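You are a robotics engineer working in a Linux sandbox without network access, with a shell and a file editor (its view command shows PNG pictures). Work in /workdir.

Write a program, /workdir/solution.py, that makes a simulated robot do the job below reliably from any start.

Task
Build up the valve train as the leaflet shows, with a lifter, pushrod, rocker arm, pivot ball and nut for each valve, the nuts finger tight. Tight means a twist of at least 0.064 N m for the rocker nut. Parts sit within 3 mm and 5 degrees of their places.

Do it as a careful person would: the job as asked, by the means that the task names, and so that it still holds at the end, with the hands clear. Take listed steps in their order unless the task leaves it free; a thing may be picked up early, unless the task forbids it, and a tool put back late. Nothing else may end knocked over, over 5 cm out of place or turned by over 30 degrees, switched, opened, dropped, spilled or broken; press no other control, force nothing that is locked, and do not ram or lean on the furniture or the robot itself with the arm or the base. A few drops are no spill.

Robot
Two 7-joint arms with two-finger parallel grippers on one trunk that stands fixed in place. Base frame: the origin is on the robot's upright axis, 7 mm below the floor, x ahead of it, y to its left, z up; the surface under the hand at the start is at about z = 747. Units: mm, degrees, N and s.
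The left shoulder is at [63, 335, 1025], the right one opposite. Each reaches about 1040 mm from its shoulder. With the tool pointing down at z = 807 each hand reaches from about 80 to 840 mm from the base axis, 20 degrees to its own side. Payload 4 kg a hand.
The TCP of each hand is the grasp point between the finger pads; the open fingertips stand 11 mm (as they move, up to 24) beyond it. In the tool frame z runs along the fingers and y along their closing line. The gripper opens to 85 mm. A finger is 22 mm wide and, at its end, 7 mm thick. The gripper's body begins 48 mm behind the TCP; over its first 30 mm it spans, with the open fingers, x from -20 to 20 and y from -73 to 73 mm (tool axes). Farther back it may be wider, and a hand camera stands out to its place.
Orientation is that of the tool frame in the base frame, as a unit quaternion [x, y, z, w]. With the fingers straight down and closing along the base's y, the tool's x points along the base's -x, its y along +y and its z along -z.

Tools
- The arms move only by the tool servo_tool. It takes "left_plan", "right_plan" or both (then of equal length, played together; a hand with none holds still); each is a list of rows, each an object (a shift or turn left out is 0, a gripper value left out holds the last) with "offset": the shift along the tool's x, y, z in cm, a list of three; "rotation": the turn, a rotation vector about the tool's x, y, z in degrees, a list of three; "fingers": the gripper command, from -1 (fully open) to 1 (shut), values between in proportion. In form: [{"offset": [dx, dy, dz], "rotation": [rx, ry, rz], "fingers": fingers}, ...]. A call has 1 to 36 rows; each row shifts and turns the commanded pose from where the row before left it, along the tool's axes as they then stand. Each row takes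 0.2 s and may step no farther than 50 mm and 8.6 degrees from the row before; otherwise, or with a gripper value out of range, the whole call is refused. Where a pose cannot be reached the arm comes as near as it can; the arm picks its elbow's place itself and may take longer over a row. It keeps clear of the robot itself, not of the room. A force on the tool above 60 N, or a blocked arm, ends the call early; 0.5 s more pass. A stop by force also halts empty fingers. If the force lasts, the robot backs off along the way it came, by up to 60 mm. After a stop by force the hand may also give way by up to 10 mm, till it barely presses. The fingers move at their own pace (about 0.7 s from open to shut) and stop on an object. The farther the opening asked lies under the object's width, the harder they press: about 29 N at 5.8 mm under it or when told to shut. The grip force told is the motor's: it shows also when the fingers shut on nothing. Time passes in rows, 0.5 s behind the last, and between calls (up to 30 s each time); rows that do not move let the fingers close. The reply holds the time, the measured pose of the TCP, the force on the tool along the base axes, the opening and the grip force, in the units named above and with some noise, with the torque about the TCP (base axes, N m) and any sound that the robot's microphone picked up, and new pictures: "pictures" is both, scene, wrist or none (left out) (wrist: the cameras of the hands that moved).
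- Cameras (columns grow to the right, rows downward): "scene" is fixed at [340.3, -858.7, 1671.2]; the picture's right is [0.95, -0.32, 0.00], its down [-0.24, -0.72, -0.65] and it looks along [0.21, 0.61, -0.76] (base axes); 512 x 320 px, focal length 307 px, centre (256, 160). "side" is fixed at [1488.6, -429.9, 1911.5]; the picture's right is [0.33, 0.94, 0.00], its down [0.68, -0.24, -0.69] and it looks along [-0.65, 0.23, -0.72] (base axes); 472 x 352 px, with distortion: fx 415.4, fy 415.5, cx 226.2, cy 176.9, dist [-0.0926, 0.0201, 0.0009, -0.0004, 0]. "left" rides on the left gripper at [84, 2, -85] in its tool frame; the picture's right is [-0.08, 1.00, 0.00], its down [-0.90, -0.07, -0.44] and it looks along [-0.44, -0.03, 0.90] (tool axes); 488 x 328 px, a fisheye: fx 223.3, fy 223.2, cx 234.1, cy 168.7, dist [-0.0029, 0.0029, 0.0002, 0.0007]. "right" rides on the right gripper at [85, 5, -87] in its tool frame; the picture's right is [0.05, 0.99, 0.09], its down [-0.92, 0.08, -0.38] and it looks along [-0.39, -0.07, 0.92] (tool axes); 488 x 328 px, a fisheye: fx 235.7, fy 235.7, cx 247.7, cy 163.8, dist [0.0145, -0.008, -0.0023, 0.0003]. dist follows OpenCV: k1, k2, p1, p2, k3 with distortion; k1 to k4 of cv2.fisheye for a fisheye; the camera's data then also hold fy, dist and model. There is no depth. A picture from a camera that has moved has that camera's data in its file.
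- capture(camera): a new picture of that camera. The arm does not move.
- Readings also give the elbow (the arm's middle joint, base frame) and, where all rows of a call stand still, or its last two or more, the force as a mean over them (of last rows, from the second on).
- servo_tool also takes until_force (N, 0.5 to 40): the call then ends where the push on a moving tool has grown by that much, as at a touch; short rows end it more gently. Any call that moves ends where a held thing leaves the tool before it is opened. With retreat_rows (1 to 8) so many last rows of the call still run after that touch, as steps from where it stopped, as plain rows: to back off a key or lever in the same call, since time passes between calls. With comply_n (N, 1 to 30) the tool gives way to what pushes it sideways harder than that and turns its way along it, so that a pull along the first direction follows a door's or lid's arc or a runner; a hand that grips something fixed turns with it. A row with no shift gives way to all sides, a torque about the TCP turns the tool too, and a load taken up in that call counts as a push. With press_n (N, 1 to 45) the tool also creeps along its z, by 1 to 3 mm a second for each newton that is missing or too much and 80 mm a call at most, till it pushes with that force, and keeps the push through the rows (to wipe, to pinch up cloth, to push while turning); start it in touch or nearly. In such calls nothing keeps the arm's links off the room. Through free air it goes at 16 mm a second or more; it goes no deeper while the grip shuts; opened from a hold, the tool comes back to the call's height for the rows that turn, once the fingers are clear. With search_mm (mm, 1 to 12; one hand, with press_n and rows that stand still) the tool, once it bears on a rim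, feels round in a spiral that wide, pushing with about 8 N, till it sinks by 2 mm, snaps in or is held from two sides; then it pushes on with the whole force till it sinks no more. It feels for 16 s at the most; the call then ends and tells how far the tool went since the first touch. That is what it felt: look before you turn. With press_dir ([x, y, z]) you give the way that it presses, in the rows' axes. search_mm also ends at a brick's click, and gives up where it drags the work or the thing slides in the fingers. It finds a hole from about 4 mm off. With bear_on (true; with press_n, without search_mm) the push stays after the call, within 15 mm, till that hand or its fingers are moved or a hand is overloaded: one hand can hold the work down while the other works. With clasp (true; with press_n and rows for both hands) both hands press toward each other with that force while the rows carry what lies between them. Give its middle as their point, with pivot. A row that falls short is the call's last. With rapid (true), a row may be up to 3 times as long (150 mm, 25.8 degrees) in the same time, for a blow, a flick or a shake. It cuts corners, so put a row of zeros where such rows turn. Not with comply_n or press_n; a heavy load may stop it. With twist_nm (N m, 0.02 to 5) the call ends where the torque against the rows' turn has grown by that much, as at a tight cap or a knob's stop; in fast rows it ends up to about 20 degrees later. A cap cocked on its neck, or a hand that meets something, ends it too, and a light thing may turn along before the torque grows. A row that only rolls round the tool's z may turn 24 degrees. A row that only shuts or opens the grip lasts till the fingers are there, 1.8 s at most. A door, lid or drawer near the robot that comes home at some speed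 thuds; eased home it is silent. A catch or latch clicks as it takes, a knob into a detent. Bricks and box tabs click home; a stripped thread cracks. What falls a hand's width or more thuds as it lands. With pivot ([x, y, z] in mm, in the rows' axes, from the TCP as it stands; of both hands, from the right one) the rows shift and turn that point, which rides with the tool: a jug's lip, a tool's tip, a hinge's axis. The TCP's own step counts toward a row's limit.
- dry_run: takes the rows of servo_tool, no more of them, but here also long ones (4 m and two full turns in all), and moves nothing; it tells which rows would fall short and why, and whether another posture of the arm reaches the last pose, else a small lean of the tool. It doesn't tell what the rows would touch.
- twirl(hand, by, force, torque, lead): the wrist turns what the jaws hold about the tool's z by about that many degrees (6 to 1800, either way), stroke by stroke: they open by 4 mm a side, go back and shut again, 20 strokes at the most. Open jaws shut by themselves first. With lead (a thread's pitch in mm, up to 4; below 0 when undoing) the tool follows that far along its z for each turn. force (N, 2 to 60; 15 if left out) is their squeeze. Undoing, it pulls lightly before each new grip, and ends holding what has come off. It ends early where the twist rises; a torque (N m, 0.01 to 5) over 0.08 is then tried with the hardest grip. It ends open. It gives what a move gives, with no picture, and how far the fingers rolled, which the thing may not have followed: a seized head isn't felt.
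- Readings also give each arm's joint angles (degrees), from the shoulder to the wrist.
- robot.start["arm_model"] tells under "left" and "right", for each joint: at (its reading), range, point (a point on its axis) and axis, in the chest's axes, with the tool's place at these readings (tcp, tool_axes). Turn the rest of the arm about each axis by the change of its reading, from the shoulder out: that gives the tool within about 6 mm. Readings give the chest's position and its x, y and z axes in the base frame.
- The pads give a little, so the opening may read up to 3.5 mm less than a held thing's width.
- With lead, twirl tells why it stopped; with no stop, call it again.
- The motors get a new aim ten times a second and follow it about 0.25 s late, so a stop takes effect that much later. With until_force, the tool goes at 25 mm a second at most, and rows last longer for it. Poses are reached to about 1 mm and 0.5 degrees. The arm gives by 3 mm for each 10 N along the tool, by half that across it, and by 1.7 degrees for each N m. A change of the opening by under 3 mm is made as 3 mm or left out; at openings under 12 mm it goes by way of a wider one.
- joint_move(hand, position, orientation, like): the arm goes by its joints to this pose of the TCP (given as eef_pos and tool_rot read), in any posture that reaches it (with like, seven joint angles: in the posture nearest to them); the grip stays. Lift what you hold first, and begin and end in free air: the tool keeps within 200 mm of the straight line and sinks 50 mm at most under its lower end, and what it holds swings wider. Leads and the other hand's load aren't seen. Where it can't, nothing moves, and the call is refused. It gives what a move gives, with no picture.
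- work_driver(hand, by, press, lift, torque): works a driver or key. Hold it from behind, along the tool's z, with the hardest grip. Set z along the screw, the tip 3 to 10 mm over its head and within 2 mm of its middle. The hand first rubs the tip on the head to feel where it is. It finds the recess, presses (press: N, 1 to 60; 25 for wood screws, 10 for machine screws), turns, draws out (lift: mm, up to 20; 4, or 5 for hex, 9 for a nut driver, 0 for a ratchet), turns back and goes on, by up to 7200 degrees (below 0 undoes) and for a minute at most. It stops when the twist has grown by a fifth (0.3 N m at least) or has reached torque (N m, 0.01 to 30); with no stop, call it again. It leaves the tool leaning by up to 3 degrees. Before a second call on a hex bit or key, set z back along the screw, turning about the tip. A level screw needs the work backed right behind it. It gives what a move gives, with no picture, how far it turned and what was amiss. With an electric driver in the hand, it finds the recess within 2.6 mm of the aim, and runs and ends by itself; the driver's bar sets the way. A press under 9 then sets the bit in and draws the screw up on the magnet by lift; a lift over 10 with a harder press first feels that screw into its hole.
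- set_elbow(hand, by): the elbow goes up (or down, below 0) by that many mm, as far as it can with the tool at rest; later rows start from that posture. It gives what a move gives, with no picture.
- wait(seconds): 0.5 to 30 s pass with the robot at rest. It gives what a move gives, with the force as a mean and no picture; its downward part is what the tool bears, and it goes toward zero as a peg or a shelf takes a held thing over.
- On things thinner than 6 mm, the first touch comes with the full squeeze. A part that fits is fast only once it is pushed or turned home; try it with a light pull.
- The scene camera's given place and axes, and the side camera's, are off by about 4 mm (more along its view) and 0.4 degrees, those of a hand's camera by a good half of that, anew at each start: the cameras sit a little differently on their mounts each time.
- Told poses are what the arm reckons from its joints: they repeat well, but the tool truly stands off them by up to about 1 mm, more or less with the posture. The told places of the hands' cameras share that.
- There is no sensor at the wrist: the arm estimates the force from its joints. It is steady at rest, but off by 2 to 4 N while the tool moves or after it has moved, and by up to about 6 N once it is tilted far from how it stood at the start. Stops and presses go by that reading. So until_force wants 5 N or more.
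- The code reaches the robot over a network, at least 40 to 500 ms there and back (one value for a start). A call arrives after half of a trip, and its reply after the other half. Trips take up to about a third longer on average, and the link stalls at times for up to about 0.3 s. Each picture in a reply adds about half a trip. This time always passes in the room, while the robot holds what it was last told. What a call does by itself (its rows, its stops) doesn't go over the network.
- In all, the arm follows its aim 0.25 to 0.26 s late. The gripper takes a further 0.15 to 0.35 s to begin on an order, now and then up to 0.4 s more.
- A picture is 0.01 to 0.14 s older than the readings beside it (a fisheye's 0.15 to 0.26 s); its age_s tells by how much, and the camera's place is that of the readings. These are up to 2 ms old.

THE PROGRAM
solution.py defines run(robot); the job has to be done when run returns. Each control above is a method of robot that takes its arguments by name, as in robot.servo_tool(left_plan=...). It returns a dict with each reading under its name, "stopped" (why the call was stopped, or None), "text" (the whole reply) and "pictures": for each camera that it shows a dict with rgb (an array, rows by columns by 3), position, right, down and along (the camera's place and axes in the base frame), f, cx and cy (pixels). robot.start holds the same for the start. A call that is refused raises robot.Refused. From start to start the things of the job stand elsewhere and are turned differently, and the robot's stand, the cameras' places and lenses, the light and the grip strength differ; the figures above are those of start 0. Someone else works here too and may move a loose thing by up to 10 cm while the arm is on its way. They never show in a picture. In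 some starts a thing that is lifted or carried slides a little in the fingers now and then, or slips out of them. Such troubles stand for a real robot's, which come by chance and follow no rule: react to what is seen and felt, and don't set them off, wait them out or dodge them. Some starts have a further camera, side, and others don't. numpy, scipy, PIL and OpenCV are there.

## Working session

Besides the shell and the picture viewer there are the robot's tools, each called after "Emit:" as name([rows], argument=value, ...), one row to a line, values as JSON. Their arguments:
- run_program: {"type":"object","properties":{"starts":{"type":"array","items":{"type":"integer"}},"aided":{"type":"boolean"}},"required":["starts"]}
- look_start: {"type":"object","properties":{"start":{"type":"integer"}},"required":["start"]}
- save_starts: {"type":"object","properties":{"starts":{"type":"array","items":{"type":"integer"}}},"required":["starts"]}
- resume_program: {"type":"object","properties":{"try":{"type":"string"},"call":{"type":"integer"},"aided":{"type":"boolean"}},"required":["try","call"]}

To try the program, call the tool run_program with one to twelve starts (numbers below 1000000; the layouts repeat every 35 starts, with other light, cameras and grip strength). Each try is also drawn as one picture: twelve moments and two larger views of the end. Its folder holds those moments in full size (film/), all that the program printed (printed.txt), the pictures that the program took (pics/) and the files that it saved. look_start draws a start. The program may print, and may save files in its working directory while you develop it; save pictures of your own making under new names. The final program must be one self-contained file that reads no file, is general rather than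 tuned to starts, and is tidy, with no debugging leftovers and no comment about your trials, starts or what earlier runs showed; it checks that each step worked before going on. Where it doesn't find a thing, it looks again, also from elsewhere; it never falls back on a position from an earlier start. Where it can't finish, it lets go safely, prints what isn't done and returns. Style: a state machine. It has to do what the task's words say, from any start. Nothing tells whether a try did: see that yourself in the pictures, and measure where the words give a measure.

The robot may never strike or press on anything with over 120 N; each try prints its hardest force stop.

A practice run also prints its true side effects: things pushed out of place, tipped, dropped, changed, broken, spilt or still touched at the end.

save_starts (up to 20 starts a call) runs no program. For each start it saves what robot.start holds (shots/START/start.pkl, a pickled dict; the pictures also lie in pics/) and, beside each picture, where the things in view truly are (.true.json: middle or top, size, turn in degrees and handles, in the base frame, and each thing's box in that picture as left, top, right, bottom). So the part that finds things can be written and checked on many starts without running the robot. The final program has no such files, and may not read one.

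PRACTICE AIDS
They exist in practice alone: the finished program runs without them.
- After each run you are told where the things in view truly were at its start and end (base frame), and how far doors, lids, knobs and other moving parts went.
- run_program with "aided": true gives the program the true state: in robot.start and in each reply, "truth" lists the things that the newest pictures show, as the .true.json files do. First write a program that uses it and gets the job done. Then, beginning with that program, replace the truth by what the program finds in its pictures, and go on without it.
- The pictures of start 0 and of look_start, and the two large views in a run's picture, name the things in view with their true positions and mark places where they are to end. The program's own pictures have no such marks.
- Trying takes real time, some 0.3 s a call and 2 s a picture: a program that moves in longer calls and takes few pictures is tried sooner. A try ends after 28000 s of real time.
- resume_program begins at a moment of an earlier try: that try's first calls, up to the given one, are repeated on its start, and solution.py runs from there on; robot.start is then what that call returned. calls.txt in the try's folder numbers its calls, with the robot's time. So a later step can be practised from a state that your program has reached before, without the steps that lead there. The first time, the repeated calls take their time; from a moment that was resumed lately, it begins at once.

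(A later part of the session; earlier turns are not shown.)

```bash
cd /workdir && cat src/d_arm.py src/e_ground.py src/f_parts.py
```

```text
# ---------------------------------------------------------------------------- the arms

UPPER_ARM, FOREARM, HAND = 420.8, 314.3, 309.5
NEAREST, FARTHEST = 265.0, 728.0
ROWS_PER_CALL = 36


class Trouble(Exception):
    """A step did not go as planned."""


class NoWay(Trouble):
    """No free way leads where the hand should go."""


class Link:
    """The robot, with its newest readings."""

    def __init__(self, robot):
        self.robot = robot
        self.readings = dict(robot.start)

    def call(self, control, **arguments):
        try:
            reply = getattr(self.robot, control)(**arguments)
        except self.robot.Refused as refusal:
            raise Trouble(f"{control} was refused: {refusal}") from refusal
        self.readings.update(reply)
        return reply


def glide(start, goal, step=45.0, turn_step=8.0):
    """Poses on the straight way from start to goal, both included."""
    way, rotation = goal[:3, 3] - start[:3, 3], rotation_between(start, goal)
    count = np.ceil(max(1, np.linalg.norm(way) / step, np.linalg.norm(rotation) / turn_step))
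    share = np.linspace(0, 1, int(count) + 1)[:, None]
    poses = np.tile(start, (len(share), 1, 1))
    poses[:, :3, 3] += share * way
    poses[:, :3, :3] = start[:3, :3] @ Rotation.from_rotvec(share * rotation, degrees=True).as_matrix()
    return poses


class Arm:
    """One arm with its gripper and camera. Joint angles count the same way on both arms."""

    def __init__(self, link, side):
        self.link, self.side = link, side
        self.mount = Mount()
        self.held = self.unreached = None
        model = link.readings["arm_model"][side]
        self.shoulder = np.array([*model["point"][0][:2], 0]) + link.readings["chest position"]
        mirror = np.sign(np.dot(model["axis"][6], model["tool_axes"][2]))
        self.signs = np.array([-mirror, 1, mirror, 1, mirror, 1, mirror])
        self.first_view = View(link.readings["pictures"][side], self.mount, self.pose)
        self.camera = inverse(self.pose) @ self.first_view.told

    def reading(self, name):
        return np.array(self.link.readings[f"{self.side}_{name}"], float)

    @property
    def pose(self):
        return shift(self.reading("eef_pos")) @ turn(Rotation.from_quat(self.reading("tool_rot")).as_rotvec(True))

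    @property
    def gap(self):
        return float(self.reading("finger_gap"))

    @property
    def joints(self):
        return self.signs * self.reading("joint angles")

    @property
    def hand(self):
        """Balls that cover the hand and the part that it holds."""
        own = hand_balls(round(self.gap))
        return np.vstack([own, self.held.balls]) if self.held else own

    def postures(self, poses):
        """For each tool pose, with the elbow up: the elbow, the wrist and the joint angles."""
        poses = np.reshape(poses, (-1, 4, 4))
        wrist = poses[:, :3, 3] - HAND * poses[:, :3, 2]
        span = np.clip(np.linalg.norm(wrist - self.shoulder, axis=1, keepdims=True), NEAREST - 15, FARTHEST + 5)
        out = unit(wrist - self.shoulder)
        rise = np.arccos((UPPER_ARM ** 2 + span ** 2 - FOREARM ** 2) / (2 * UPPER_ARM * span))
        upper = np.cos(rise) * out + np.sin(rise) * unit(Z - out[:, 2:] * out)
        along, across = unit(span * out - UPPER_ARM * upper), unit(np.cross(Z, out))
        bend = np.stack([np.cross(across, along), across, along], 1) @ poses[:, :3, :3]
        angles = (np.arctan2(out[:, 1], out[:, 0]), np.arccos(out[:, 2:]) - rise, np.zeros(len(poses)),
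                  np.arccos((upper * along).sum(1)), np.arctan2(bend[:, 1, 2], bend[:, 0, 2]),
                  np.arccos(np.clip(bend[:, 2, 2], -1, 1)), np.arctan2(-bend[:, 2, 1], bend[:, 2, 0]))
        return self.shoulder + UPPER_ARM * upper, wrist, np.degrees(np.column_stack(angles))

    def tool_poses(self, joints):
        upper = Rotation.from_euler("ZYZ", joints[:, :3], degrees=True)
        fore = upper * Rotation.from_rotvec(joints[:, 3:4] * Y, degrees=True)
        hand = fore * Rotation.from_euler("ZYZ", joints[:, 4:] + 180 * Z, degrees=True)
        poses = np.tile(np.eye(4), (len(joints), 1, 1))
        poses[:, :3, :3] = hand.as_matrix()
        poses[:, :3, 3] = self.shoulder + upper.apply(UPPER_ARM * Z) + fore.apply(FOREARM * Z) + hand.apply(HAND * Z)
        return poses

    def strain(self, poses):
        """How near each pose brings the arm to a limit: 0 is at ease, over 1 is out of reach."""
        _, wrist, joints = self.postures(poses)
        span, out = (np.linalg.norm((wrist - self.shoulder)[:, :axes], axis=1) for axes in (3, 2))
        swing, _, _, _, twist, bend, roll = np.abs(joints).T
        spare = [(FARTHEST - span) / 30, (span - NEAREST) / 50, (out - 130) / 100, (130 - swing) / 30,
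                 (140 - twist) / 50, (bend - 10) / 12, (113 - bend) / 10, (165 - roll) / 30]
        return np.maximum(1 - np.min(spare, axis=0), 0)

    def can_glide(self, poses):
        strain, joints = self.strain(poses), self.postures(poses)[2]
        return strain.max() <= max(1.05, strain[0] + 0.05) and np.abs(np.diff(joints, axis=0)).max() < 90

    def sweep(self, start, goal):
        """The tool's poses while the joints go evenly from one set of angles to another."""
        count = np.abs((goal - start) / (1.2, 1.2, 2, 2, 3, 3, 6)).max()
        return self.tool_poses(np.linspace(start, goal, 2 * int(count / 2) + 3))

    def drawn_in(self, pose):
        """The pose, moved level toward the shoulder if it lies beyond reach."""
        out = pose[:3, 3] - HAND * pose[:3, 2] - self.shoulder
        excess = np.hypot(*out[:2]) - np.sqrt(max((FARTHEST - 3) ** 2 - out[2] ** 2, 0))
        return shift(-max(excess, 0) * bearing(heading(out))) @ pose

    def detours(self, start, goal):
        """Ways round for a swing, each as poses within reach: to either side of its middle, or with the arm raised."""
        joints = self.postures([start, goal])[2]
        middle, aside = self.tool_poses(joints.mean(0)[None]), unit(np.cross(Z, goal[:3, 3] - start[:3, 3]))
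        ways = [shift(distance * aside) @ middle for distance in (90, -90, 200, -200)]
        ways += [self.tool_poses(joints - (0, raised, 0, 0, 0, 0, 0)) for raised in (12, 25)]
        return [poses for poses in ways if self.strain(poses).max() < 0.95]

    def swing(self, goal, joints=None):
        """Goes to a pose by the joints, and tells whether the robot found a way.

        It goes in stages where the way bulges or tips a load, since the robot would take another way there.
        """
        if self.miss(goal) < 5:
            return True
        joints = self.postures(goal)[2][0] if joints is None else joints
        way = self.sweep(self.joints, joints)
        bulge = np.abs(way - np.linspace(way[0], way[-1], len(way))).max(0)
        tips = self.reading("grip_force") > 5 and np.linalg.norm(bulge[2, :3]) > 0.1
        if tips or bulge.max() > 120 or way[:, 2, 3].min() < way[[0, -1], 2, 3].min() - 30:
            return self.swing(way[len(way) // 2], (self.joints + joints) / 2) and self.swing(goal, joints)
        try:
            reply = self.link.call("joint_move", hand=self.side, position=goal[:3, 3].tolist(),
                                   orientation=Rotation.from_matrix(goal[:3, :3]).as_quat().tolist(),
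                                   like=(self.signs * joints).tolist())
        except Trouble:
            note("swing refused", self.pose[:3, 3], goal[:3, 3], self.joints, joints)  # dev
            return False
        self.unreached = None
        self.check_arrival(goal, reply)
        return True

    def follow(self, poses, gap=None, rest=0, **options):
        """Moves through the poses, of which the first is the present one, then rests for some rows.

        Rows count from the pose last asked for, so one that the arm did not reach is taken back first.
        """
        if len(poses) and self.unreached is not None:
            poses = [*glide(self.unreached, poses[0])[:-1], *poses]
        rows = [{"offset": list(a[:3, :3].T @ (b[:3, 3] - a[:3, 3]) / 10), "rotation": list(rotation_between(a, b))}
                for a, b in zip(poses, poses[1:])] + [{"offset": [0, 0, 0]} for _ in range(rest)]
        if gap is not None:
            rows[0]["fingers"] = 1 - 2 * gap / OPEN
        for first in range(0, len(rows), ROWS_PER_CALL):
            last = first + ROWS_PER_CALL >= len(rows)
            extras = {name: value for name, value in options.items() if last or name != "pictures"}
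            reply = self.link.call("servo_tool", **{f"{self.side}_plan": rows[first:first + ROWS_PER_CALL]}, **extras)
            if reply["stopped"]:
                self.unreached = None
                return reply
        if len(poses):
            self.unreached = poses[-1] if self.miss(poses[-1]) > 3 else None
        return reply

    def move(self, *goals, step=25.0, **options):
        """Goes straight from pose to pose through free air."""
        poses = [self.pose]
        for goal in goals:
            if not np.allclose(goal, poses[-1]):
                poses += list(glide(poses[-1], goal, step)[1:])
        if len(poses) > 1:
            self.check_arrival(goals[-1], self.follow(poses, **options))

    def settle(self, goal):
        """Closes in on a nearby pose."""
        for tolerance in 0.4, 1.0:
            if self.miss(goal) > tolerance:
                self.move(goal, step=10, rest=1)

    def feel(self, goal, step=1.0, force=5.0):
        """Moves slowly toward a pose, and tells whether a touch came first; a true one comes twice at one place."""
        for attempt in range(5):
            start = self.pose
            if not self.follow(glide(start, goal, step, step), until_force=force)["stopped"]:
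                return False
            if attempt and self.miss(start) < 1.2:
                break
            step = min(step, 2)
        return True

    def open_to(self, gap):
        self.follow([], gap=gap, rest=2)

    def miss(self, goal):
        """How far the tool is from a pose, a degree counting as a millimetre."""
        return max(np.linalg.norm(goal[:3, 3] - self.pose[:3, 3]), np.linalg.norm(rotation_between(self.pose, goal)))

    def check_arrival(self, goal, reply):
        if reply["stopped"] or self.miss(goal) > 10:
            raise Trouble(f"the {self.side} hand fell short: {reply['stopped']}")

    def look(self):
        reply = self.follow([], rest=2, pictures="wrist")
        if self.side not in reply["pictures"]:
            reply = self.link.call("capture", camera=self.side)
        view = View(reply["pictures"][self.side], self.mount, self.pose)
        mask_fingers(view, round(self.gap))
        return view
# ---------------------------------------------------------------------------- the table

TABLE_CELLS = grid(np.arange(-400, 600, 5), np.arange(-750, 750, 5))


def largest_patches(mask, count):
    """The largest connected patches of a mask, each as a mask."""
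    labels, _ = ndimage.label(mask)
    sizes = np.bincount(labels.ravel())[1:]
    return [labels == i + 1 for i in np.argsort(-sizes)[:count]]


def enclosing_rectangle(points):
    """The level pose, facing about along x, and the size of the least rectangle round the points."""
    centre, _, angle = cv2.minAreaRect(points[:, :2].astype(np.float32))
    pose = shift(*centre, 0) @ turn(((angle + 45) % 90 - 45) * Z)
    return pose, np.ptp(apply(inverse(pose), points), axis=0)[:2]


def learn_wood(views, engine):
    """Notes the colour that the table near the engine has in each camera."""
    points = apply(engine, box((-200, -170, -140, 115, 140), range(-300, 301, 20), (0,)))
    for mount in {view.mount for view in views}:
        samples = [view.sample(view.project(points), view.tones) for view in views if view.mount is mount]
        mount.wood = np.median(np.vstack([tones[clear] for tones, clear in samples]), axis=0)


def ground_votes(views, engine, cells):
    """For each cell, the share of the views that show wood there, and the share that show a tray."""
    votes, counts = 0, 0
    for view in views:
        found, clear = view.sample(view.project(apply(engine, cells)), view.grounds)
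        clear[clear] = ~ENGINE_BULK.hides(cells[clear], apply(inverse(engine), view.eye))
        votes, counts = votes + found * clear[..., None], counts + clear[..., None]
    return np.moveaxis(votes / np.maximum(counts, 1), -1, 0)


def fit_tray(views, engine, cells):
    """The shape and pose of the tray that covers these cells."""
    rough, size = enclosing_rectangle(cells)
    shape = TRAYS[int(size.prod() > 36500)]
    if abs(size[1] - 2 * shape.high[0]) < abs(size[0] - 2 * shape.high[0]) - 30:
        rough = rough @ turn(-np.copysign(90, rough[1, 0]) * Z)

    def place(values):
        return engine @ rough @ shift(*values[:2], 0) @ turn(values[2] * Z)

    def sights(values):
        return [(view, shape, inverse(view.pose) @ place(values)) for view in views]

    return shape, place(align(sights, np.zeros(3), [5, 5, 5], (4, 2, 2)))


def find_trays(views, engine):
    patches = largest_patches(ground_votes(views, engine, TABLE_CELLS + TRAY_TOP / 2 * Z)[1] > 0.4, 2)
    return [fit_tray(views, engine, TABLE_CELLS[patch]) for patch in patches if patch.sum() > 600]


class Relief:
    """Things of unknown shape: over each covered cell, solid up to where some view shows wood behind."""

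    STEP = 10.0

    def __init__(self, views, engine, cells, covered):
        columns = cells[covered][:, None] + box((0,), (0,), np.arange(0, 330, self.STEP))
        free = np.zeros(columns.shape[:2], bool)
        for view in views if covered.any() else ():
            found, clear = view.sample(view.project(apply(engine, columns)), view.grounds)
            free |= ndimage.binary_opening(clear & (found[..., 0] > 0.5), np.ones((1, 4)))
        heights = np.zeros(covered.shape)
        heights[covered] = self.STEP * np.cumprod(~free, axis=1).sum(1)
        self.heights = ndimage.grey_closing(heights, 5) * ndimage.binary_propagation(heights > 90, mask=covered)
        for patch in largest_patches(self.heights > 0, 1):
            self.heights[patch] = np.minimum(self.heights, self.easel(cells, patch))[patch]
        air = self.heights[..., None] <= np.arange(0, 450, self.STEP)
        self.field = self.STEP * (ndimage.distance_transform_edt(air) - 1)
        self.low, self.high = cells[0, 0], cells[-1, -1] + heights.max() * Z

    @staticmethod
    def easel(cells, patch):
        """How high the leaflet, which leans back from a long straight edge, can be over this patch."""
        columns = np.flatnonzero(patch.any(0))
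        front = cells[patch.argmax(0)[columns], columns]
        depths = [(front @ bearing(yaw), bearing(yaw)) for yaw in range(-30, 31)]
        depth, back = max(depths, key=lambda pair: np.sum(pair[0] < pair[0].min() + 12))
        if np.sum(depth < depth.min() + 15) < 25:
            return np.inf
        return 1.8 * (cells @ back - depth.min() + 15)

    def distance(self, points, exact_within=np.inf):
        found = ndimage.map_coordinates(self.field, (points - self.low).T / self.STEP, order=1, mode="nearest")
        return np.minimum(found, exact_within)


class Table:
    """The table top with the engine, the trays and the other things that stand on it."""

    def __init__(self, views, engine):
        self.engine = engine
        learn_wood(views, engine)
        self.trays = find_trays(views, engine)
        cells = TABLE_CELLS
        wood, tray = ground_votes(views, engine, cells + TRAY_TOP / 2 * Z)
        bare, = largest_patches(ndimage.binary_opening(wood + tray > 0.6, iterations=3), 1)
        middle, size = enclosing_rectangle(cells[bare])
        self.top = Shape([box(*zip(-size / 2, size / 2), (-200, 200))]), engine @ middle
        points = apply(engine, cells.reshape(-1, 3))
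        covered = (wood < 0.3).ravel() & (distance_from(*self.top, points) < 5)
        for shape, pose in self.screens:
            covered &= distance_from(shape, pose, points, 15) > 12
        covered = ndimage.binary_opening(covered.reshape(wood.shape), np.ones((7, 7)))
        self.clutter = Relief(views, engine, cells[::2, ::2], covered[::2, ::2]), engine

    @property
    def screens(self):
        return [(ENGINE, self.engine), *self.trays]

    @property
    def sleeves(self):
        return [foot for shape, pose in self.trays if shape is TRAYS[0] for foot in apply(pose, SLEEVES)]

    def ground(self, points):
        """The points, each moved up or down onto the table, a tray or the engine's foot."""
        result = np.array(points, float)
        result[:, 2] = self.engine[2, 3]
        decks = [(PLATE, self.engine), (SHELF, self.engine)]
        decks += [(np.column_stack([shape.low, [*shape.high[:2], TRAY_TOP]]), pose) for shape, pose in self.trays]
        for limits, pose in decks:
            (low, high), local = np.transpose(limits), apply(inverse(pose), points)
            result[((low < local) & (local < high))[:, :2].all(1), 2] = apply(pose, high)[2]
        return result

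    def plain(self, points):
        """Whether each point on the ground is clear of the engine, the clutter, the table's edge and the trays' corners and labels."""
        plain = (distance_from(*self.top, points) < -15) & (distance_from(*self.clutter, points) > 12)
        for shape, pose in self.trays:
            local = apply(inverse(pose), points)[:, :2]
            beyond = np.abs(local) - shape.high[:2]
            plain &= (np.linalg.norm(beyond, axis=1) > 6) & ((beyond.max(1) > 0) | (local[:, 0] > shape.low[0] + 25))
        return plain & (distance_from(ENGINE, self.engine, points, 5) > 4)

    def cells(self, step, inset=0.0):
        """Points all over the open ground."""
        shape, pose = self.top
        xs, ys = (np.arange(low + inset, high - inset, step) for low, high in zip(shape.low[:2], shape.high))
        points = self.ground(apply(pose, grid(xs, ys).reshape(-1, 3)))
        return points[(distance_from(*self.clutter, points) > -5)
                      & (distance_from(ENGINE_BULK, self.engine, points + 10 * Z, 5) > 4)]
# ---------------------------------------------------------------------------- the parts

BLACK, STEEL, ZINC = np.eye(3)


@dataclass(eq=False)
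class Kind:
    """A sort of part. Its frame lies at its middle, with z up as it sits in the engine."""
    name: str
    shape: Shape
    spots: np.ndarray
    rests: list
    clarity: float


@dataclass(eq=False)
class Part:
    kind: Kind
    pose: np.ndarray
    score: float = 0.0

    @property
    def centre(self):
        return self.pose[:3, 3]

    @property
    def upright(self):
        return angle_between(self.pose[:3, 2], Z) < 20

    @property
    def flipped(self):
        return replace(self, pose=self.pose @ turn(180 * Y))

    @property
    def bottom(self):
        return apply(self.pose, self.kind.shape.corners)[:, 2].min()

    @property
    def core(self):
        """Points well inside the part."""
        spans = [np.linspace(-0.6, 0.6, 7 if size > 20 else 3) * size for size in self.kind.shape.high]
        return apply(self.pose, box(*spans))

    @property
    def balls(self):
        """Balls (x, y, z, radius) that cover the part."""
        sizes = self.kind.shape.high
        radius = np.hypot(*np.sort(sizes)[:2])
        end = np.eye(3)[sizes.argmax()] * max(sizes.max() - 0.7 * radius, 0)
        return np.column_stack([apply(self.pose, np.linspace(-end, end, 9)), np.full(9, radius)])

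    def overlaps(self, other):
        if np.linalg.norm(self.centre - other.centre) > self.kind.shape.high.max() + other.kind.shape.high.max():
            return False
        return any(np.all(np.abs(apply(inverse(a.pose), b.core)) < a.kind.shape.high - 1, axis=1).any()
                   for a, b in ((self, other), (other, self)))


def spots(points, normals, finish):
    """Points with the finish that they show toward their normal, or to all sides if it is zero."""
    return np.hstack([np.broadcast_to(values, (len(points), 3)) for values in (points, normals, finish)])


def rests(tilt, headings, span=360):
    """A way to lie on level ground, as its turns."""
    return [turn(span * i / headings * Z) @ turn(tilt) for i in range(headings)]


def lifter_kind():
    radius, top = 10.75, 25.15
    edges = [ring(0, 0, top, radius, 20), ring(0, 0, top, 7.9, 16), flanks(0, 0, radius, (-top, top), 6),
             ring(0, 0, -top, radius, 14), ring(0, 0, -3.3, radius, 10), ring(0, 0, 3.3, radius, 10)]
    around = polygon(0, 0, 0, 1, 8)
    marks = [spots(4 * around + top * Z, Z, BLACK), spots(9.3 * around + top * Z, Z, STEEL),
             spots(6 * around - top * Z, -Z, STEEL), spots(radius * around, around, BLACK),
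             *(spots(radius * around + z * Z, around, STEEL) for z in (-14, 14))]
    return Kind("lifter", Shape([post(0, 0, radius, (-top, top), 24)], edges), np.vstack(marks),
                [rests(0 * Y, 1), rests(90 * Y, 24), rests(180 * Y, 1)], 0.55)


def pushrod_kind():
    radius, top, tube = 3.9, 70.4, (-61.3, 61.3)
    solid = np.vstack([post(0, 0, radius, (3 - top, top - 3)), post(0, 0, 1.5, (-top, top))])
    shape = Shape([solid], [flanks(0, 0, radius, tube, 7), *(ring(0, 0, z, radius, 12) for z in tube)])
    propped = [rests(tilt * Y, headings) for tilt, headings in ((78, 72), (62, 60), (45, 48), (28, 36))]
    around = polygon(0, 0, 0, 1, 6)
    marks = [spots(box((0,), (0,), range(-27, 28, 18)), 0, BLACK), spots(box((0,), (0,), (45,)), 0, BLACK),
             *(spots(3 * around + z * Z, around, STEEL if abs(z) > 62 else BLACK) for z in (-66, -65, -58, 58, 65, 66))]
    return Kind("pushrod", shape, np.vstack(marks), [rests(90 * Y, 45, 180), *propped], 0.72)


def rocker_kind():
    half, wall = 13.15, 10.85
    ridge = [(-38.8, 3.6), (-20.2, 9.1), (13.2, 9.1), (38.8, 3.6)]
    belly = [(-23.8, -1.5), (-19.2, -9.1), (8.1, -9.1), (12.7, -1.5)]
    solids = [box((-19.2, 8.1), (-half, half), (-9.1, -6.8)), box((-38.8, -22), (-half, half), (-1.5, 2)),
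              box((11, 38.8), (-half, half), (-1.5, 2)), post(-29.8, 0, 5, (2, 6), 8)]
    edges = [line((x, -wall, 2), (x, wall, 2), 3.5) for x in (-38.8, -22, 11, 38.8)]
    edges += [rectangle((-11.6, 0.5), (-5.6, 5.6), z, 4) for z in (-6.8, -9.1)]
    edges += [ring(-29.8, 0, 2.5, 5.5, 8), *(line((x, -half, -9.1), (x, half, -9.1), 3.5) for x in (-19.2, 8.1))]
    rims = []
    for side in (1, -1):
        ys = (side * wall, side * half)
        solids += [slab(ridge + [(-38.8, -1.5), (38.8, -1.5)], ys), slab(belly, ys)]
        edges.append(chain(slab(ridge, ys[1:]), 4.5))
        rims.append(chain(slab([(-38.8, -1.5), *belly, (38.8, -1.5)], ys[1:]), 6))
    marks = spots(box((-34, -26, 16, 24, 33), (-7, 7), (2,)), 0, ZINC)
    return Kind("rocker arm", Shape(solids, edges, rims), marks,
                [rests(0 * X, 36), rests(180 * X, 36), rests(90 * X, 36), rests(-90 * X, 36)], 0.52)


def ball_kind():
    top, bore = 5.55, 5.15
    profile = [(9.75, top), (9.75, 1), (9.6, -0.6), (9.15, -2.3), (8.35, -3.9), (7, -top)]
    edges = [ring(0, 0, top, 9.75, 20), ring(0, 0, top, bore, 12), ring(0, 0, -top, bore, 12), flanks(0, 0, 9.75, (1, top), 2)]
    rims = [chain([radius * out + z * Z for radius, z in profile[1:]], 3) for out in polygon(0, 0, 0, 1, 16)]
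    shape = Shape([np.vstack([polygon(0, 0, z, radius, 16) for radius, z in profile])], edges, [ring(0, 0, -top, 7, 16), *rims])
    around = polygon(0, 0, 0, 1, 8)
    marks = [spots(7.5 * around + top * Z, Z, STEEL), spots(7 * around - 5 * Z, -Z, STEEL),
             spots(9.75 * around + 2.5 * Z, around, STEEL), spots(9.3 * around - 1.5 * Z, unit(around - 0.4 * Z), STEEL),
             spots(top * Z - 2 * around, 0.75 * unit(around + Z), BLACK)]
    return Kind("pivot ball", shape, np.vstack(marks),
                [rests(0 * Y, 1), rests(55 * Y, 12), rests(90 * Y, 16), rests(180 * Y, 1)], 0.72)


def nut_kind():
    top = 12.2
    corners = apply(turn(30 * Z), polygon(0, 0, 0, 9.35, 6))
    edges = [line(corner - top * Z, corner + top * Z, 5) for corner in corners]
    rims = [chain(corners + z * Z, 3, closed=True) for z in (-top, top)]
    marks = [spots(0.6 * corners + z * Z, 0, BLACK) for z in (-8, 8)]
    return Kind("nut", Shape([np.vstack([corners - top * Z, corners + top * Z])], edges, rims), np.vstack(marks),
                [rests(90 * Y, 9, 180), rests(0 * Y, 3, 60)], 0.54)


KINDS = LIFTER, PUSHROD, ROCKER, BALL, NUT = lifter_kind(), pushrod_kind(), rocker_kind(), ball_kind(), nut_kind()
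```

```bash
cd /workdir && cat src/g_finding.py src/h_bench.py
```

```text
# ---------------------------------------------------------------------------- finding parts

SURE, LIKELY, DOUBTFUL = 0.7, 0.5, 0.33


def best_first(parts):
    return sorted(parts, key=lambda part: -part.score)


def of_kind(kind, parts):
    return [part for part in parts if part.kind is kind]


def evidence(view, kind, pose, offsets):
    """How well the edges and the finish of a part fit the picture at each offset, and how much that counts.

    Bright steel only looks its own colour where it mirrors the ceiling.
    """
    eye = apply(inverse(pose), view.eye)
    points, tangents = kind.shape.outline(eye)
    if not len(points):
        return np.zeros((3, len(offsets)))
    along = np.subtract(*view.project(apply(pose, [points + tangents, points])))
    length = np.linalg.norm(along, axis=1) + 1e-6
    across = np.float32([along[:, 1] ** 2 - along[:, 0] ** 2, -2 * along.prod(1)] / length ** 2)
    points = apply(pose, points)
    grain, shown = view.sample(view.project(points, offsets), view.grain)
    if len(offsets) == 1:
        shown &= view.unscreened(points + offsets)
    fit = (grain[..., 0] * across[0] + grain[..., 1] * across[1]) * shown
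    lengthwise = length * (0.5 + 0.45 * unit(across @ length) @ across)
    edges = [fit @ share / (shown @ share + 0.3) for share in (lengthwise, length - lengthwise)]
    edges = np.average(np.sort(edges, axis=0), axis=0, weights=(1, 3) if kind is PUSHROD else (13, 7))
    marks, normals, finishes = apply(pose, kind.spots[:, :3]), kind.spots[:, 3:6], kind.spots[:, 6:]
    squareness = normals @ unit(eye)
    mirrored = (2 * squareness[:, None] * normals - unit(eye)) @ rigid(pose)[:3, :3].T
    facing = np.where(normals.any(1), ramp(squareness, 0.6, 0.9), 1)
    shiny = (finishes @ STEEL > 0) & (facing > 0)
    facing[shiny] *= ramp(mirrored[shiny, 2], 0.1, 0.5)
    if np.ptp(offsets, axis=0).max() < 15:
        facing[shiny] *= view.unscreened(*(marks[shiny] + offsets.mean(0) + far * mirrored[shiny] for far in (2, 300)))
    found, clear = view.sample(view.project(marks, offsets), view.finishes)
    finish = (np.minimum(np.einsum("ijk,jk->ij", found, finishes), 1) * clear @ facing + 0.2) / (clear @ facing + 0.5)
    return edges, finish, shown.mean(1) ** 3 * (330 / np.linalg.norm(eye)) ** 2 * 330 * length.mean() / view.focal[0]


def likeness(views, kind, pose, offsets=np.zeros((1, 3)), open_to=1.0):
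    """How much the views look like this part at each offset, from about 0 to 1."""
    edges, finish, weights = np.moveaxis([evidence(view, kind, pose, offsets) for view in views], 1, 0)
    weights = weights * open_to
    weights /= weights.sum(0) + 0.08
    return (edges * weights).sum(0) * (0.3 + 0.7 * (finish * weights).sum(0)) / kind.clarity


def best_views(views, points, count):
    """The nearest views that show the points."""
    def merit(view):
        shown = view.sample(view.project(points))[1]
        shown[shown] = view.unscreened(points[shown])
        return shown.mean() / np.linalg.norm(view.eye - points.mean(0)) ** 2

    rated = sorted(((merit(view), i) for i, view in enumerate(views)), reverse=True)
    return [views[i] for value, i in rated[:count] if value > 0]


def refine(views, part, reaches, leeway=(5, 5, 3, 8, 8, 20)):
    """The part, moved onto its edges in the pictures."""
    def place(values):
        return shift(values[:3]) @ turn_about(part.centre, values[3:]) @ part.pose

    def sights(values):
        pose = place(values)
        return [(view, part.kind.shape, camera @ pose) for view, camera in zip(views, cameras)]

    cameras = [inverse(view.pose) for view in views]
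    pose = place(align(sights, np.zeros(6), leeway, reaches))
    return Part(part.kind, pose, likeness(views, part.kind, pose)[0])


def marked_cells(views, table, cells, height, images):
    """The cells over which, at this height, most of the nearer views show a mark in their images."""
    total, weights = 0, 1e-3
    points, to_engine = cells + height * Z, inverse(table.engine)
    for view, image in zip(views, images):
        values, shown = view.sample(view.project(points), image)
        shown[shown] = ~ENGINE_BULK.hides(apply(to_engine, points[shown]), apply(to_engine, view.eye))
        weight = shown * (300 / np.linalg.norm(points - view.eye, axis=-1)) ** 4
        total, weights = total + weight * np.minimum(values, 1), weights + weight
    return cells[total > 0.76 * weights]


def promising(views, table, cells, kind, rest):
    """The cells over which edges of unlike direction meet or, for the middle of a pushrod, something black shows."""
    if kind is not PUSHROD:
        return marked_cells(views, table, cells, 8, [4 * view.bustle for view in views])
    images = [cv2.dilate(1.5 * view.finishes @ BLACK, np.ones((5, 5))) for view in views]
    return marked_cells(views, table, cells, -Part(kind, rest).bottom, images)


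def guesses(views, table, cells, kind, turns):
    """The best places for a part that lies in one of these turns on one of these cells, best first."""
    found = []
    tiles = np.unique(cells[:, :2] // 90, axis=0, return_inverse=True)[1].ravel()
    for tile in np.unique(tiles):
        places = cells[tiles == tile]
        middle = places.mean(0)
        near = best_views(views, places[::5] + 10 * Z, 3)
        open_to = np.array([view.unscreened(places + 20 * Z) for view in near]) + 0.2
        for rest in turns if near else ():
            pose = rest @ scaled(scale_of(table.engine))
            pose = shift(middle - apply(pose, kind.shape.corners)[:, 2].min() * Z) @ pose
            scores = likeness(near, kind, pose, places - middle, open_to)
            found += [Part(kind, shift(places[i] - middle) @ pose, scores[i])
                      for i in np.argsort(-scores)[:12] if scores[i] > 0.15]
    return best_first(found)


def firm_up(views, guess):
    """The best fit of a part near a guess."""
    def best_among(part, offsets, costs):
        scores = likeness(views, part.kind, part.pose, offsets) - costs
        return refine(views, Part(part.kind, shift(offsets[scores.argmax()]) @ part.pose), (2, 1.5, 1.5))

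    views = best_views(views, guess.core + 5 * Z, 6)
    if not views:
        return Part(guess.kind, guess.pose)
    around = box((-2.4, -1.2, 0, 1.2, 2.4), (-2.4, -1.2, 0, 1.2, 2.4), (-4, 0, 4))
    part = best_among(guess, around, 0.01 * np.abs(around[:, 2]))
    if part.kind is PUSHROD and not part.upright:
        part = best_among(part, np.arange(-25, 25)[:, None] * part.pose[:3, 2], 0)
    return part


def sunk(table, part):
    """How deep the part lies in the ground; negative if it floats."""
    skin = apply(part.pose, np.vstack([part.kind.shape.corners, part.kind.shape.edges[:, :3]]))
    return (table.ground(skin + 1.5 * unit(part.centre - skin)) - skin)[:, 2].max()


def polished(views, table, part):
    """The best fit of the part as it is, end for end, upside down, or propped on something."""
    def merit(fit):
        explained = sum(len(fit.kind.shape.outline(apply(inverse(fit.pose), view.eye))[0]) for view in views)
        return (fit.score + 0.04 * bool(flips) * fit.pose[2, 2] - 0.03 * max(sunk(table, fit) - 2, 0)) * explained ** 0.4

    def propped(tilt):
        tilted = Part(part.kind, turn_about(part.centre, tilt) @ part.pose)
        return firm_up(views, Part(part.kind, shift(max(sunk(table, tilted), 0) * Z) @ tilted.pose))

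    flips = {LIFTER: [(0, Y)], BALL: [(0, Y)], ROCKER: [(0, X), *itertools.product((0, -5.6), (Y, Z))]}.get(part.kind, [])
    flips = [turn_about(x * X, 180 * axis) for x, axis in flips]
    for _ in range(3):
        part = max((firm_up(views, Part(part.kind, part.pose @ flip)) for flip in (np.eye(4), *flips)), key=merit)
        other = max(map(propped, polygon(0, 0, 0, 70 / part.kind.shape.high.max() ** 0.5, 8)), key=merit)
        if merit(other) < 1.05 * merit(part):
            break
        part = other
    return part


def cup_shows(views, lifter):
    """How clearly the views show a lifter's top as the dark cup and its foot as bright; negative for the reverse."""
    total = 0
    for view, end in itertools.product(views, (1, -1)):
        points = apply(lifter.pose, polygon(0, 0, end * LIFTER.shape.high[2], 3.5, 8))
        tones, shown = view.sample(view.project(points), view.tones)
        darkness = view.mount.wood[2] - tones[:, 2] - 0.83
        squareness = ramp(end * unit(lifter.pose[:3, 2]) @ unit(view.eye - points[0]), 0.25, 0.6)
        total += squareness * end * (darkness * shown * view.unscreened(points)).mean()
    return total


def settled(table, part):
    """The part, set square on the ground if it is seen to lie nearly so."""
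    pose = part.pose
    if part.kind in (LIFTER, PUSHROD, BALL):
        pose = frame(part.centre, np.cross(Z, pose[:3, 2] + 1e-6 * X), pose[:3, 2]) @ scaled(scale_of(pose))
    ups = np.vstack([Z, -Z, polygon(0, 0, 0, 1, 6 if part.kind is NUT else 4)]) @ rigid(pose)[:3, :3].T
    up = ups[ups[:, 2].argmax()]
    if angle_between(up, Z) < 120 / part.kind.shape.high.max() - 1.5:
        pose = turn_about(part.centre, angle_between(up, Z) * unit(np.cross(up, Z))) @ pose
    depth = sunk(table, Part(part.kind, pose))
    return Part(part.kind, shift(depth * (depth > -3) * Z) @ pose, part.score - 0.05 * max(depth - 3, 0))


def out_of_place(table, part, depth):
    """Whether the part would lie inside the engine, or is one of the bolt heads, which look like pivot balls."""
    at_bolt = np.linalg.norm((apply(table.engine, BOLTS) - part.centre)[:, :2], axis=1).min() < 10
    return (at_bolt and part.kind is BALL) or distance_from(ENGINE, table.engine, part.core + 2 * Z, 1).min() < -depth


def sift(parts):
    """The best of these parts that do not take up one another's room."""
    kept = []
    for part in best_first(parts):
        if not any(part.overlaps(other) for other in kept):
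            kept.append(part)
    return kept


def find_kind(views, table, cells, kind, turns, count, known):
    """Parts of one kind; each place gets a few tries before the next is looked at."""
    found, tries = [], {}
    for guess in guesses(views, table, cells, kind, turns):
        place = next((other for other in tries if guess.overlaps(other)), guess)
        if tries.get(place, 0) >= 3 or any(guess.overlaps(other) for other in known if other.score > 0.85):
            continue
        if out_of_place(table, guess, 3.5):
            continue
        if place is guess and len(tries) >= count:
            break
        tries[place] = tries.get(place, 0) + 1
        found.append(firm_up(views, guess))
    return [part for part in found if not out_of_place(table, part, 2)]


def rod_in_sleeve(views, table, foot):
    """The best fit of a pushrod that leans any way in or against a sleeve, where little evidence is needed."""
    def leaning(lean):
        pose = shift(foot) @ turn(lean) @ scaled(scale_of(table.engine)) @ shift(PUSHROD.shape.high * Z)
        scores = likeness(views, PUSHROD, pose, offsets)
        return Part(PUSHROD, shift(offsets[scores.argmax()]) @ pose, scores.max())

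    views = best_views(views, foot + box((0,), (0,), (50, 90, 130)), 5) or views
    offsets = box(np.arange(-12, 13, 1.5), np.arange(-12, 13, 1.5), (0,))
    leans = np.vstack([0 * Z, *(polygon(0, 0, 0, 2.5 * step, 6 * step) for step in (1, 2, 3))])
    rods = [refine(views, rod, (3, 2, 1.5), (2, 2, 0.01, 3, 3, 0.01)) for rod in best_first(map(leaning, leans))[:5]]
    rod = best_first(rods)[0]
    return replace(rod, score=1.6 * rod.score)


def ball_at_bolt(views, table, bolt):
    """The best fit of a pivot ball at this bolt; only a hunch unless it shows higher than the bolt's washer."""
    ball = Part(BALL, table.engine @ shift(bolt + BALL.shape.high * Z))
    views, offsets = best_views(views, ball.core, 6) or views, box(range(-12, 13), range(-12, 13), (0,))
    raised, flush = (likeness(views, BALL, ball.pose, offsets - depth * Z) for depth in (0, 8))
    lead = raised.max() - flush.max()
    return Part(BALL, shift(offsets[raised.argmax()]) @ ball.pose, raised.max() if lead > 0.05 else DOUBTFUL + 0.05 * (1 + lead))


def find_in_fixtures(views, table, cells, wanted):
    """The pushrods that stand in sleeves and the pivot balls that lie at bolts, on these cells."""
    def sought(kind, point):
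        return kind in wanted and np.any(np.abs(cells - point).max(1) < 5)

    found = [rod_in_sleeve(views, table, foot) for foot in table.sleeves if sought(PUSHROD, foot)]
    found += [ball_at_bolt(views, table, bolt) for bolt in BOLTS if sought(BALL, apply(table.engine, bolt))]
    return [part for part in found if part.score > DOUBTFUL]


def find_lying(views, table, cells, wanted, known):
    """The other parts on these cells, best first; parts that lie unusually are sought while some are missing."""
    found = list(known)
    for way in range(max(len(kind.rests) for kind in wanted)):
        for kind, count in wanted.items():
            lacking = count - sum(part.kind is kind and part.score > SURE for part in found)
            if lacking > 0 and way < len(kind.rests):
                places = promising(views, table, cells, kind, kind.rests[way][0])
                for part in found:
                    if part.score > 0.85:
                        places = places[distance_from(part.kind.shape, part.pose, places + 6 * Z, 5) > 3]
                found = sift(found + find_kind(views, table, places, kind, kind.rests[way], lacking + 4, found))
    return [part for part in found if part.score > DOUBTFUL and part not in known]


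def blots(views, table, cells, known):
    """The middles of the marks on the bare table and trays that the known parts do not explain."""
    images = [np.minimum(cv2.dilate(1 - view.grounds.sum(2), np.ones((3, 3))), 4 * view.bustle) for view in views]
    cells = marked_cells(views, table, cells[table.plain(cells)], 6, images)
    for part in known:
        cells = cells[distance_from(part.kind.shape, part.pose, cells + 6 * Z, 12) > 10]
    while len(cells):
        apart = np.linalg.norm(cells[:, None] - cells, axis=2)
        apart = apart[(apart < 10).sum(1).argmax()]
        blot, cells = cells[apart < 10], cells[apart > 25]
        if len(blot) < 9:
            return
        for view in best_views(views, blot + 8 * Z, 1):
            if distance_from(*table.clutter, np.linspace(blot[0], view.eye, 40)).min() > 0:
                note("blot", len(blot), blot.mean(0))  # dev
                yield blot.mean(0)


def find_parts(views, table, wanted):
    """All that may be a wanted part anywhere on the table, best first."""
    cells = table.cells(3.5)
    found = find_in_fixtures(views, table, cells, wanted)
    found = sift(found + find_lying(views, table, cells, wanted, found))
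    known = [part for part in found if part.score > LIKELY]
    places = list(itertools.islice(blots(views, table, cells, known), 5))
    for kind, count in wanted.items():
        if sum(part.kind is kind and part.score > SURE for part in known) < count:
            rest = kind.rests[0][0] @ scaled(scale_of(table.engine))
            own = [Part(kind, shift(place) @ rest, LIKELY) for place in places] + of_kind(kind, found)
            found = [part for part in found if part.kind is not kind] + sift(own)
    return best_first(replace(settled(table, part), score=part.score) for part in found)
# ---------------------------------------------------------------------------- free room

TRAVEL_MARGIN = 16.0
UNSURVEYED = Shape([box((-2000, 2000), (-2000, 2000), (0, 260))])
TRUNK = Shape([box((-50, 170), (-460, 460), (650, 760)), post(0, 0, 45, (760, 2000)),
               post(60, 330, 60, (760, 1090)), post(60, -330, 60, (760, 1090))])


class Bench:
    """What is known of the work and of the things about it."""

    def __init__(self, engine):
        self.engine = engine
        self.table = None
        self.loose, self.hunches, self.fitted = [], [], {}
        self.fingerprints = []
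        self.cramped = False

    @property
    def table_z(self):
        return self.engine[2, 3]

    @property
    def berth(self):
        """The room that a swing of the arm has to leave."""
        return TRAVEL_MARGIN - (7 if self.cramped else 3)

    def solids(self):
        fixtures = self.table.screens if self.table else [(UNSURVEYED, self.engine)]
        parts = [*self.loose, *self.fitted.values()]
        return fixtures + [(part.kind.shape, part.pose) for part in parts]

    def room(self, centres, radii):
        """The free room about each ball, exact up to the travel margin; when cramped, with less berth for clutter."""
        room, reach = centres[:, 2] - self.table_z, radii + TRAVEL_MARGIN
        low, high = centres.min(0) - reach.max(), centres.max(0) + reach.max()
        for shape, pose in [(TRUNK, np.eye(4)), *self.solids()] + ([self.table.clutter] if self.table else []):
            corners = apply(pose, box(*zip(shape.low, shape.high)))
            if (corners.min(0) < high).all() and (corners.max(0) > low).all():
                near = np.maximum(corners.min(0) - centres, centres - corners.max(0)).max(1) < reach
                spare = 8 * (self.cramped and isinstance(shape, Relief))
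                room[near] = np.minimum(room[near], distance_from(shape, pose, centres[near], reach[near]) + spare)
        return np.minimum(room - radii, TRAVEL_MARGIN)

    def clearance(self, arm, poses, hand):
        """For each tool pose, the least room left about the hand's balls and the forearm."""
        poses = np.reshape(poses, (-1, 4, 4))
        elbow, wrist, _ = arm.postures(poses)
        forearm = wrist[:, None] + np.linspace(0.15, 1, 6)[:, None] * (elbow - wrist)[:, None]
        centres = np.concatenate([hand[:, :3] @ poses[:, :3, :3].swapaxes(1, 2) + poses[:, None, :3, 3], forearm], 1)
        radii = np.tile(np.concatenate([hand[:, 3], np.full(6, 55.0)]), len(poses))
        return self.room(centres.reshape(-1, 3), radii).reshape(len(poses), -1).min(1)

    def drop(self, tool, gap):
        """How far the fingertips stand above the ground."""
        tips = apply(tool, box((-11, 0, 11), (-gap / 2 - 6.5, -gap / 2, gap / 2, gap / 2 + 6.5), (tip_reach(gap),)))
        return (tips - self.table.ground(tips))[:, 2].min()

    def leaves(self, margin, arm, poses, hand, all_or_none=False):
        """Whether each tool pose leaves this margin; the bulky end of the hand is tried first."""
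        free = np.ones(len(poses), bool)
        for piece in np.array_split(hand[::-1], min(1 + len(poses) // 12, 6)):
            if free.any() and (free.all() or not all_or_none):
                free[free] = self.clearance(arm, poses[free], piece) > margin
        return free

    def can_glide(self, arm, start, goal, hand, margin):
        poses = glide(start, goal, 10, 4)
        return arm.can_glide(poses) and self.clearance(arm, poses, hand).min() >= margin

    def climb(self, arm, pose, level, hand):
        """The corners of a free way from a tool pose to open air at a level; None if there is none."""
        outward = unit(self.engine[:3, 0]) * np.sign(apply(inverse(self.engine), pose[:3, 3])[0])
        for porch in pose, pose @ shift(-40 * Z), pose @ shift(-90 * Z), shift(60 * outward) @ pose:
            top = arm.drawn_in(shift(0, 0, level - porch[2, 3]) @ porch) if level > porch[2, 3] else porch
            at_pose, at_porch, at_top = self.clearance(arm, [pose, porch, top], hand) - 1
            if (at_top > self.berth and self.can_glide(arm, pose, porch, hand, min(at_pose, 4))
                    and self.can_glide(arm, porch, top, hand, min(at_porch, 8))):
                return [pose, porch, top]
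        return None

    def can_swing(self, arm, joints, hand, margin):
        return all(self.leaves(margin, arm, arm.sweep(a, b), hand, all_or_none=True).all()
                   for a, b in zip(joints, joints[1:]))

    def route(self, arm, goal, winding=False):
        """A low free way to a tool pose, as the poses on its way up, across and down; None if there is none."""
        start, hand = arm.pose, arm.hand
        margin = min(*self.clearance(arm, [start, goal], hand) - 1, 8)
        if arm.miss(goal) < 60 and self.can_glide(arm, start, goal, hand, margin):
            return [goal], [], []
        ends = [(None, None)]
        for level in np.arange(min(start[2, 3], goal[2, 3]), self.table_z + 600, 30):
            ends.append([self.climb(arm, pose, level, hand) or lower for pose, lower in zip((start, goal), ends[-1])])
            ways = [(up, down, []) for up, down in ends[-1:] if up and down]
            if level > max(start[2, 3], goal[2, 3]) + 30:
                ways += [(up, down, vias) for up, down in ends[-3:-2] if up and down
                         for vias in arm.detours(up[-1], down[-1])]
            for up, down, vias in ways:
                if self.can_swing(arm, arm.postures([up[-1], *vias, down[-1]])[2], hand, self.berth):
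                    return up[1:], [*vias, down[-1]], down[-2::-1]
        up, down = (way or [pose] for way, pose in zip(ends[-1], (start, goal)))
        across = winding and self.wander(arm, up[-1], down[-1], hand)
        return (up[1:], across, down[-2::-1]) if across else None

    def wander(self, arm, start, goal, hand):
        """The poses of a winding way by the joints, grown at random from both its ends; None if none is found."""
        def free(*stretch):
            room = self.clearance(arm, arm.tool_poses(np.array(stretch)), hand).min()
            return room > 3 and self.can_swing(arm, stretch, hand, min(room - 1, self.berth))

        random, trees = np.random.default_rng(0), [[[joints]] for joints in arm.postures([start, goal])[2]]
        for tree in trees * 150:
            spread = random.uniform(0.2, 1.2) * np.array([12, 12, 0, 18, 18, 18, 35])
            pose = arm.tool_poses(random.normal(tree[random.integers(len(tree))][-1:], spread))
            if arm.strain(pose)[0] > 0.95 or self.clearance(arm, pose, hand)[0] < self.berth:
                continue
            joints, ways = arm.postures(pose)[2][0], []
            for branches in trees:
                nearest = min(branches, key=lambda branch: np.linalg.norm(branch[-1] - joints))
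                if free(nearest[-1], joints):
                    ways.append([*nearest, joints])
                    branches.append(ways[-1])
            if len(ways) == 2:
                return list(arm.tool_poses(np.array(ways[0][1:] + ways[1][-2::-1])))
        return None

    def travel(self, arm, goals):
        """Takes the tool to the first of these poses that a free way leads to, and gives that pose."""
        rounds = enumerate(itertools.tee(itertools.islice(goals, 5)))
        for winding, goal in ((winding, goal) for winding, choices in rounds for goal in choices):
            if way := self.route(arm, goal, winding):
                up, across, down = way
                arm.move(*up)
                for pose in across:
                    plain = arm.postures([arm.pose, pose])[2]
                    if not (self.can_swing(arm, [arm.joints, plain[1]], arm.hand, 6) and arm.swing(pose)):
                        arm.move(*arm.sweep(*arm.postures([arm.pose, pose])[2])[2:-1:2], pose)
                arm.move(*down)
                return goal
        raise NoWay(f"no free way for the {arm.side} hand")

    def vantages(self, arm, target, distance, sight, facing):
        """Tool poses from which the hand camera sees the target about along the line of sight, best first."""
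        lens = inverse(arm.camera @ turn(8 * X))
        leans = [(0, 0), *itertools.product((10, 20, 30, 42), range(0, 360, 30))]
        poses, costs = [], []
        for (tilt, around), farther in itertools.product(leans, (0, 50, 110)):
            eye = frame(target, Y, sight) @ turn(tilt * bearing(around)) @ shift(0, 0, -distance - farther)
            aims = apply(inverse(self.engine), np.vstack([polygon(*target, 10, 4), eye[:3, 3]]))
            cameras = eye @ spins(18)
            poses.append(cameras @ lens)
            costs.append(tilt + 0.4 * farther + 100 * ENGINE_BULK.hides(aims[:-1], aims[-1]).mean()
                         - 18 * cameras[:, :3, 1] @ facing)
        poses, costs = np.concatenate(poses), np.concatenate(costs)
        strain = arm.strain(poses)
        costs += 8 * strain + 0.05 * np.abs(arm.postures(poses)[2][:, 6] - arm.joints[6])
        for i in np.argsort(costs):
            if strain[i] < 0.9 and self.clearance(arm, poses[i], arm.hand)[0] >= TRAVEL_MARGIN - 1:
                yield poses[i]

    def look(self, arm):
        view = arm.look()
        view.screens = self.table.screens if self.table else []
        return view

    def look_at(self, arm, target, distance, sight=-Z, facing=0 * X):
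        self.travel(arm, self.vantages(arm, target, distance, sight, facing))
        return self.look(arm)
```

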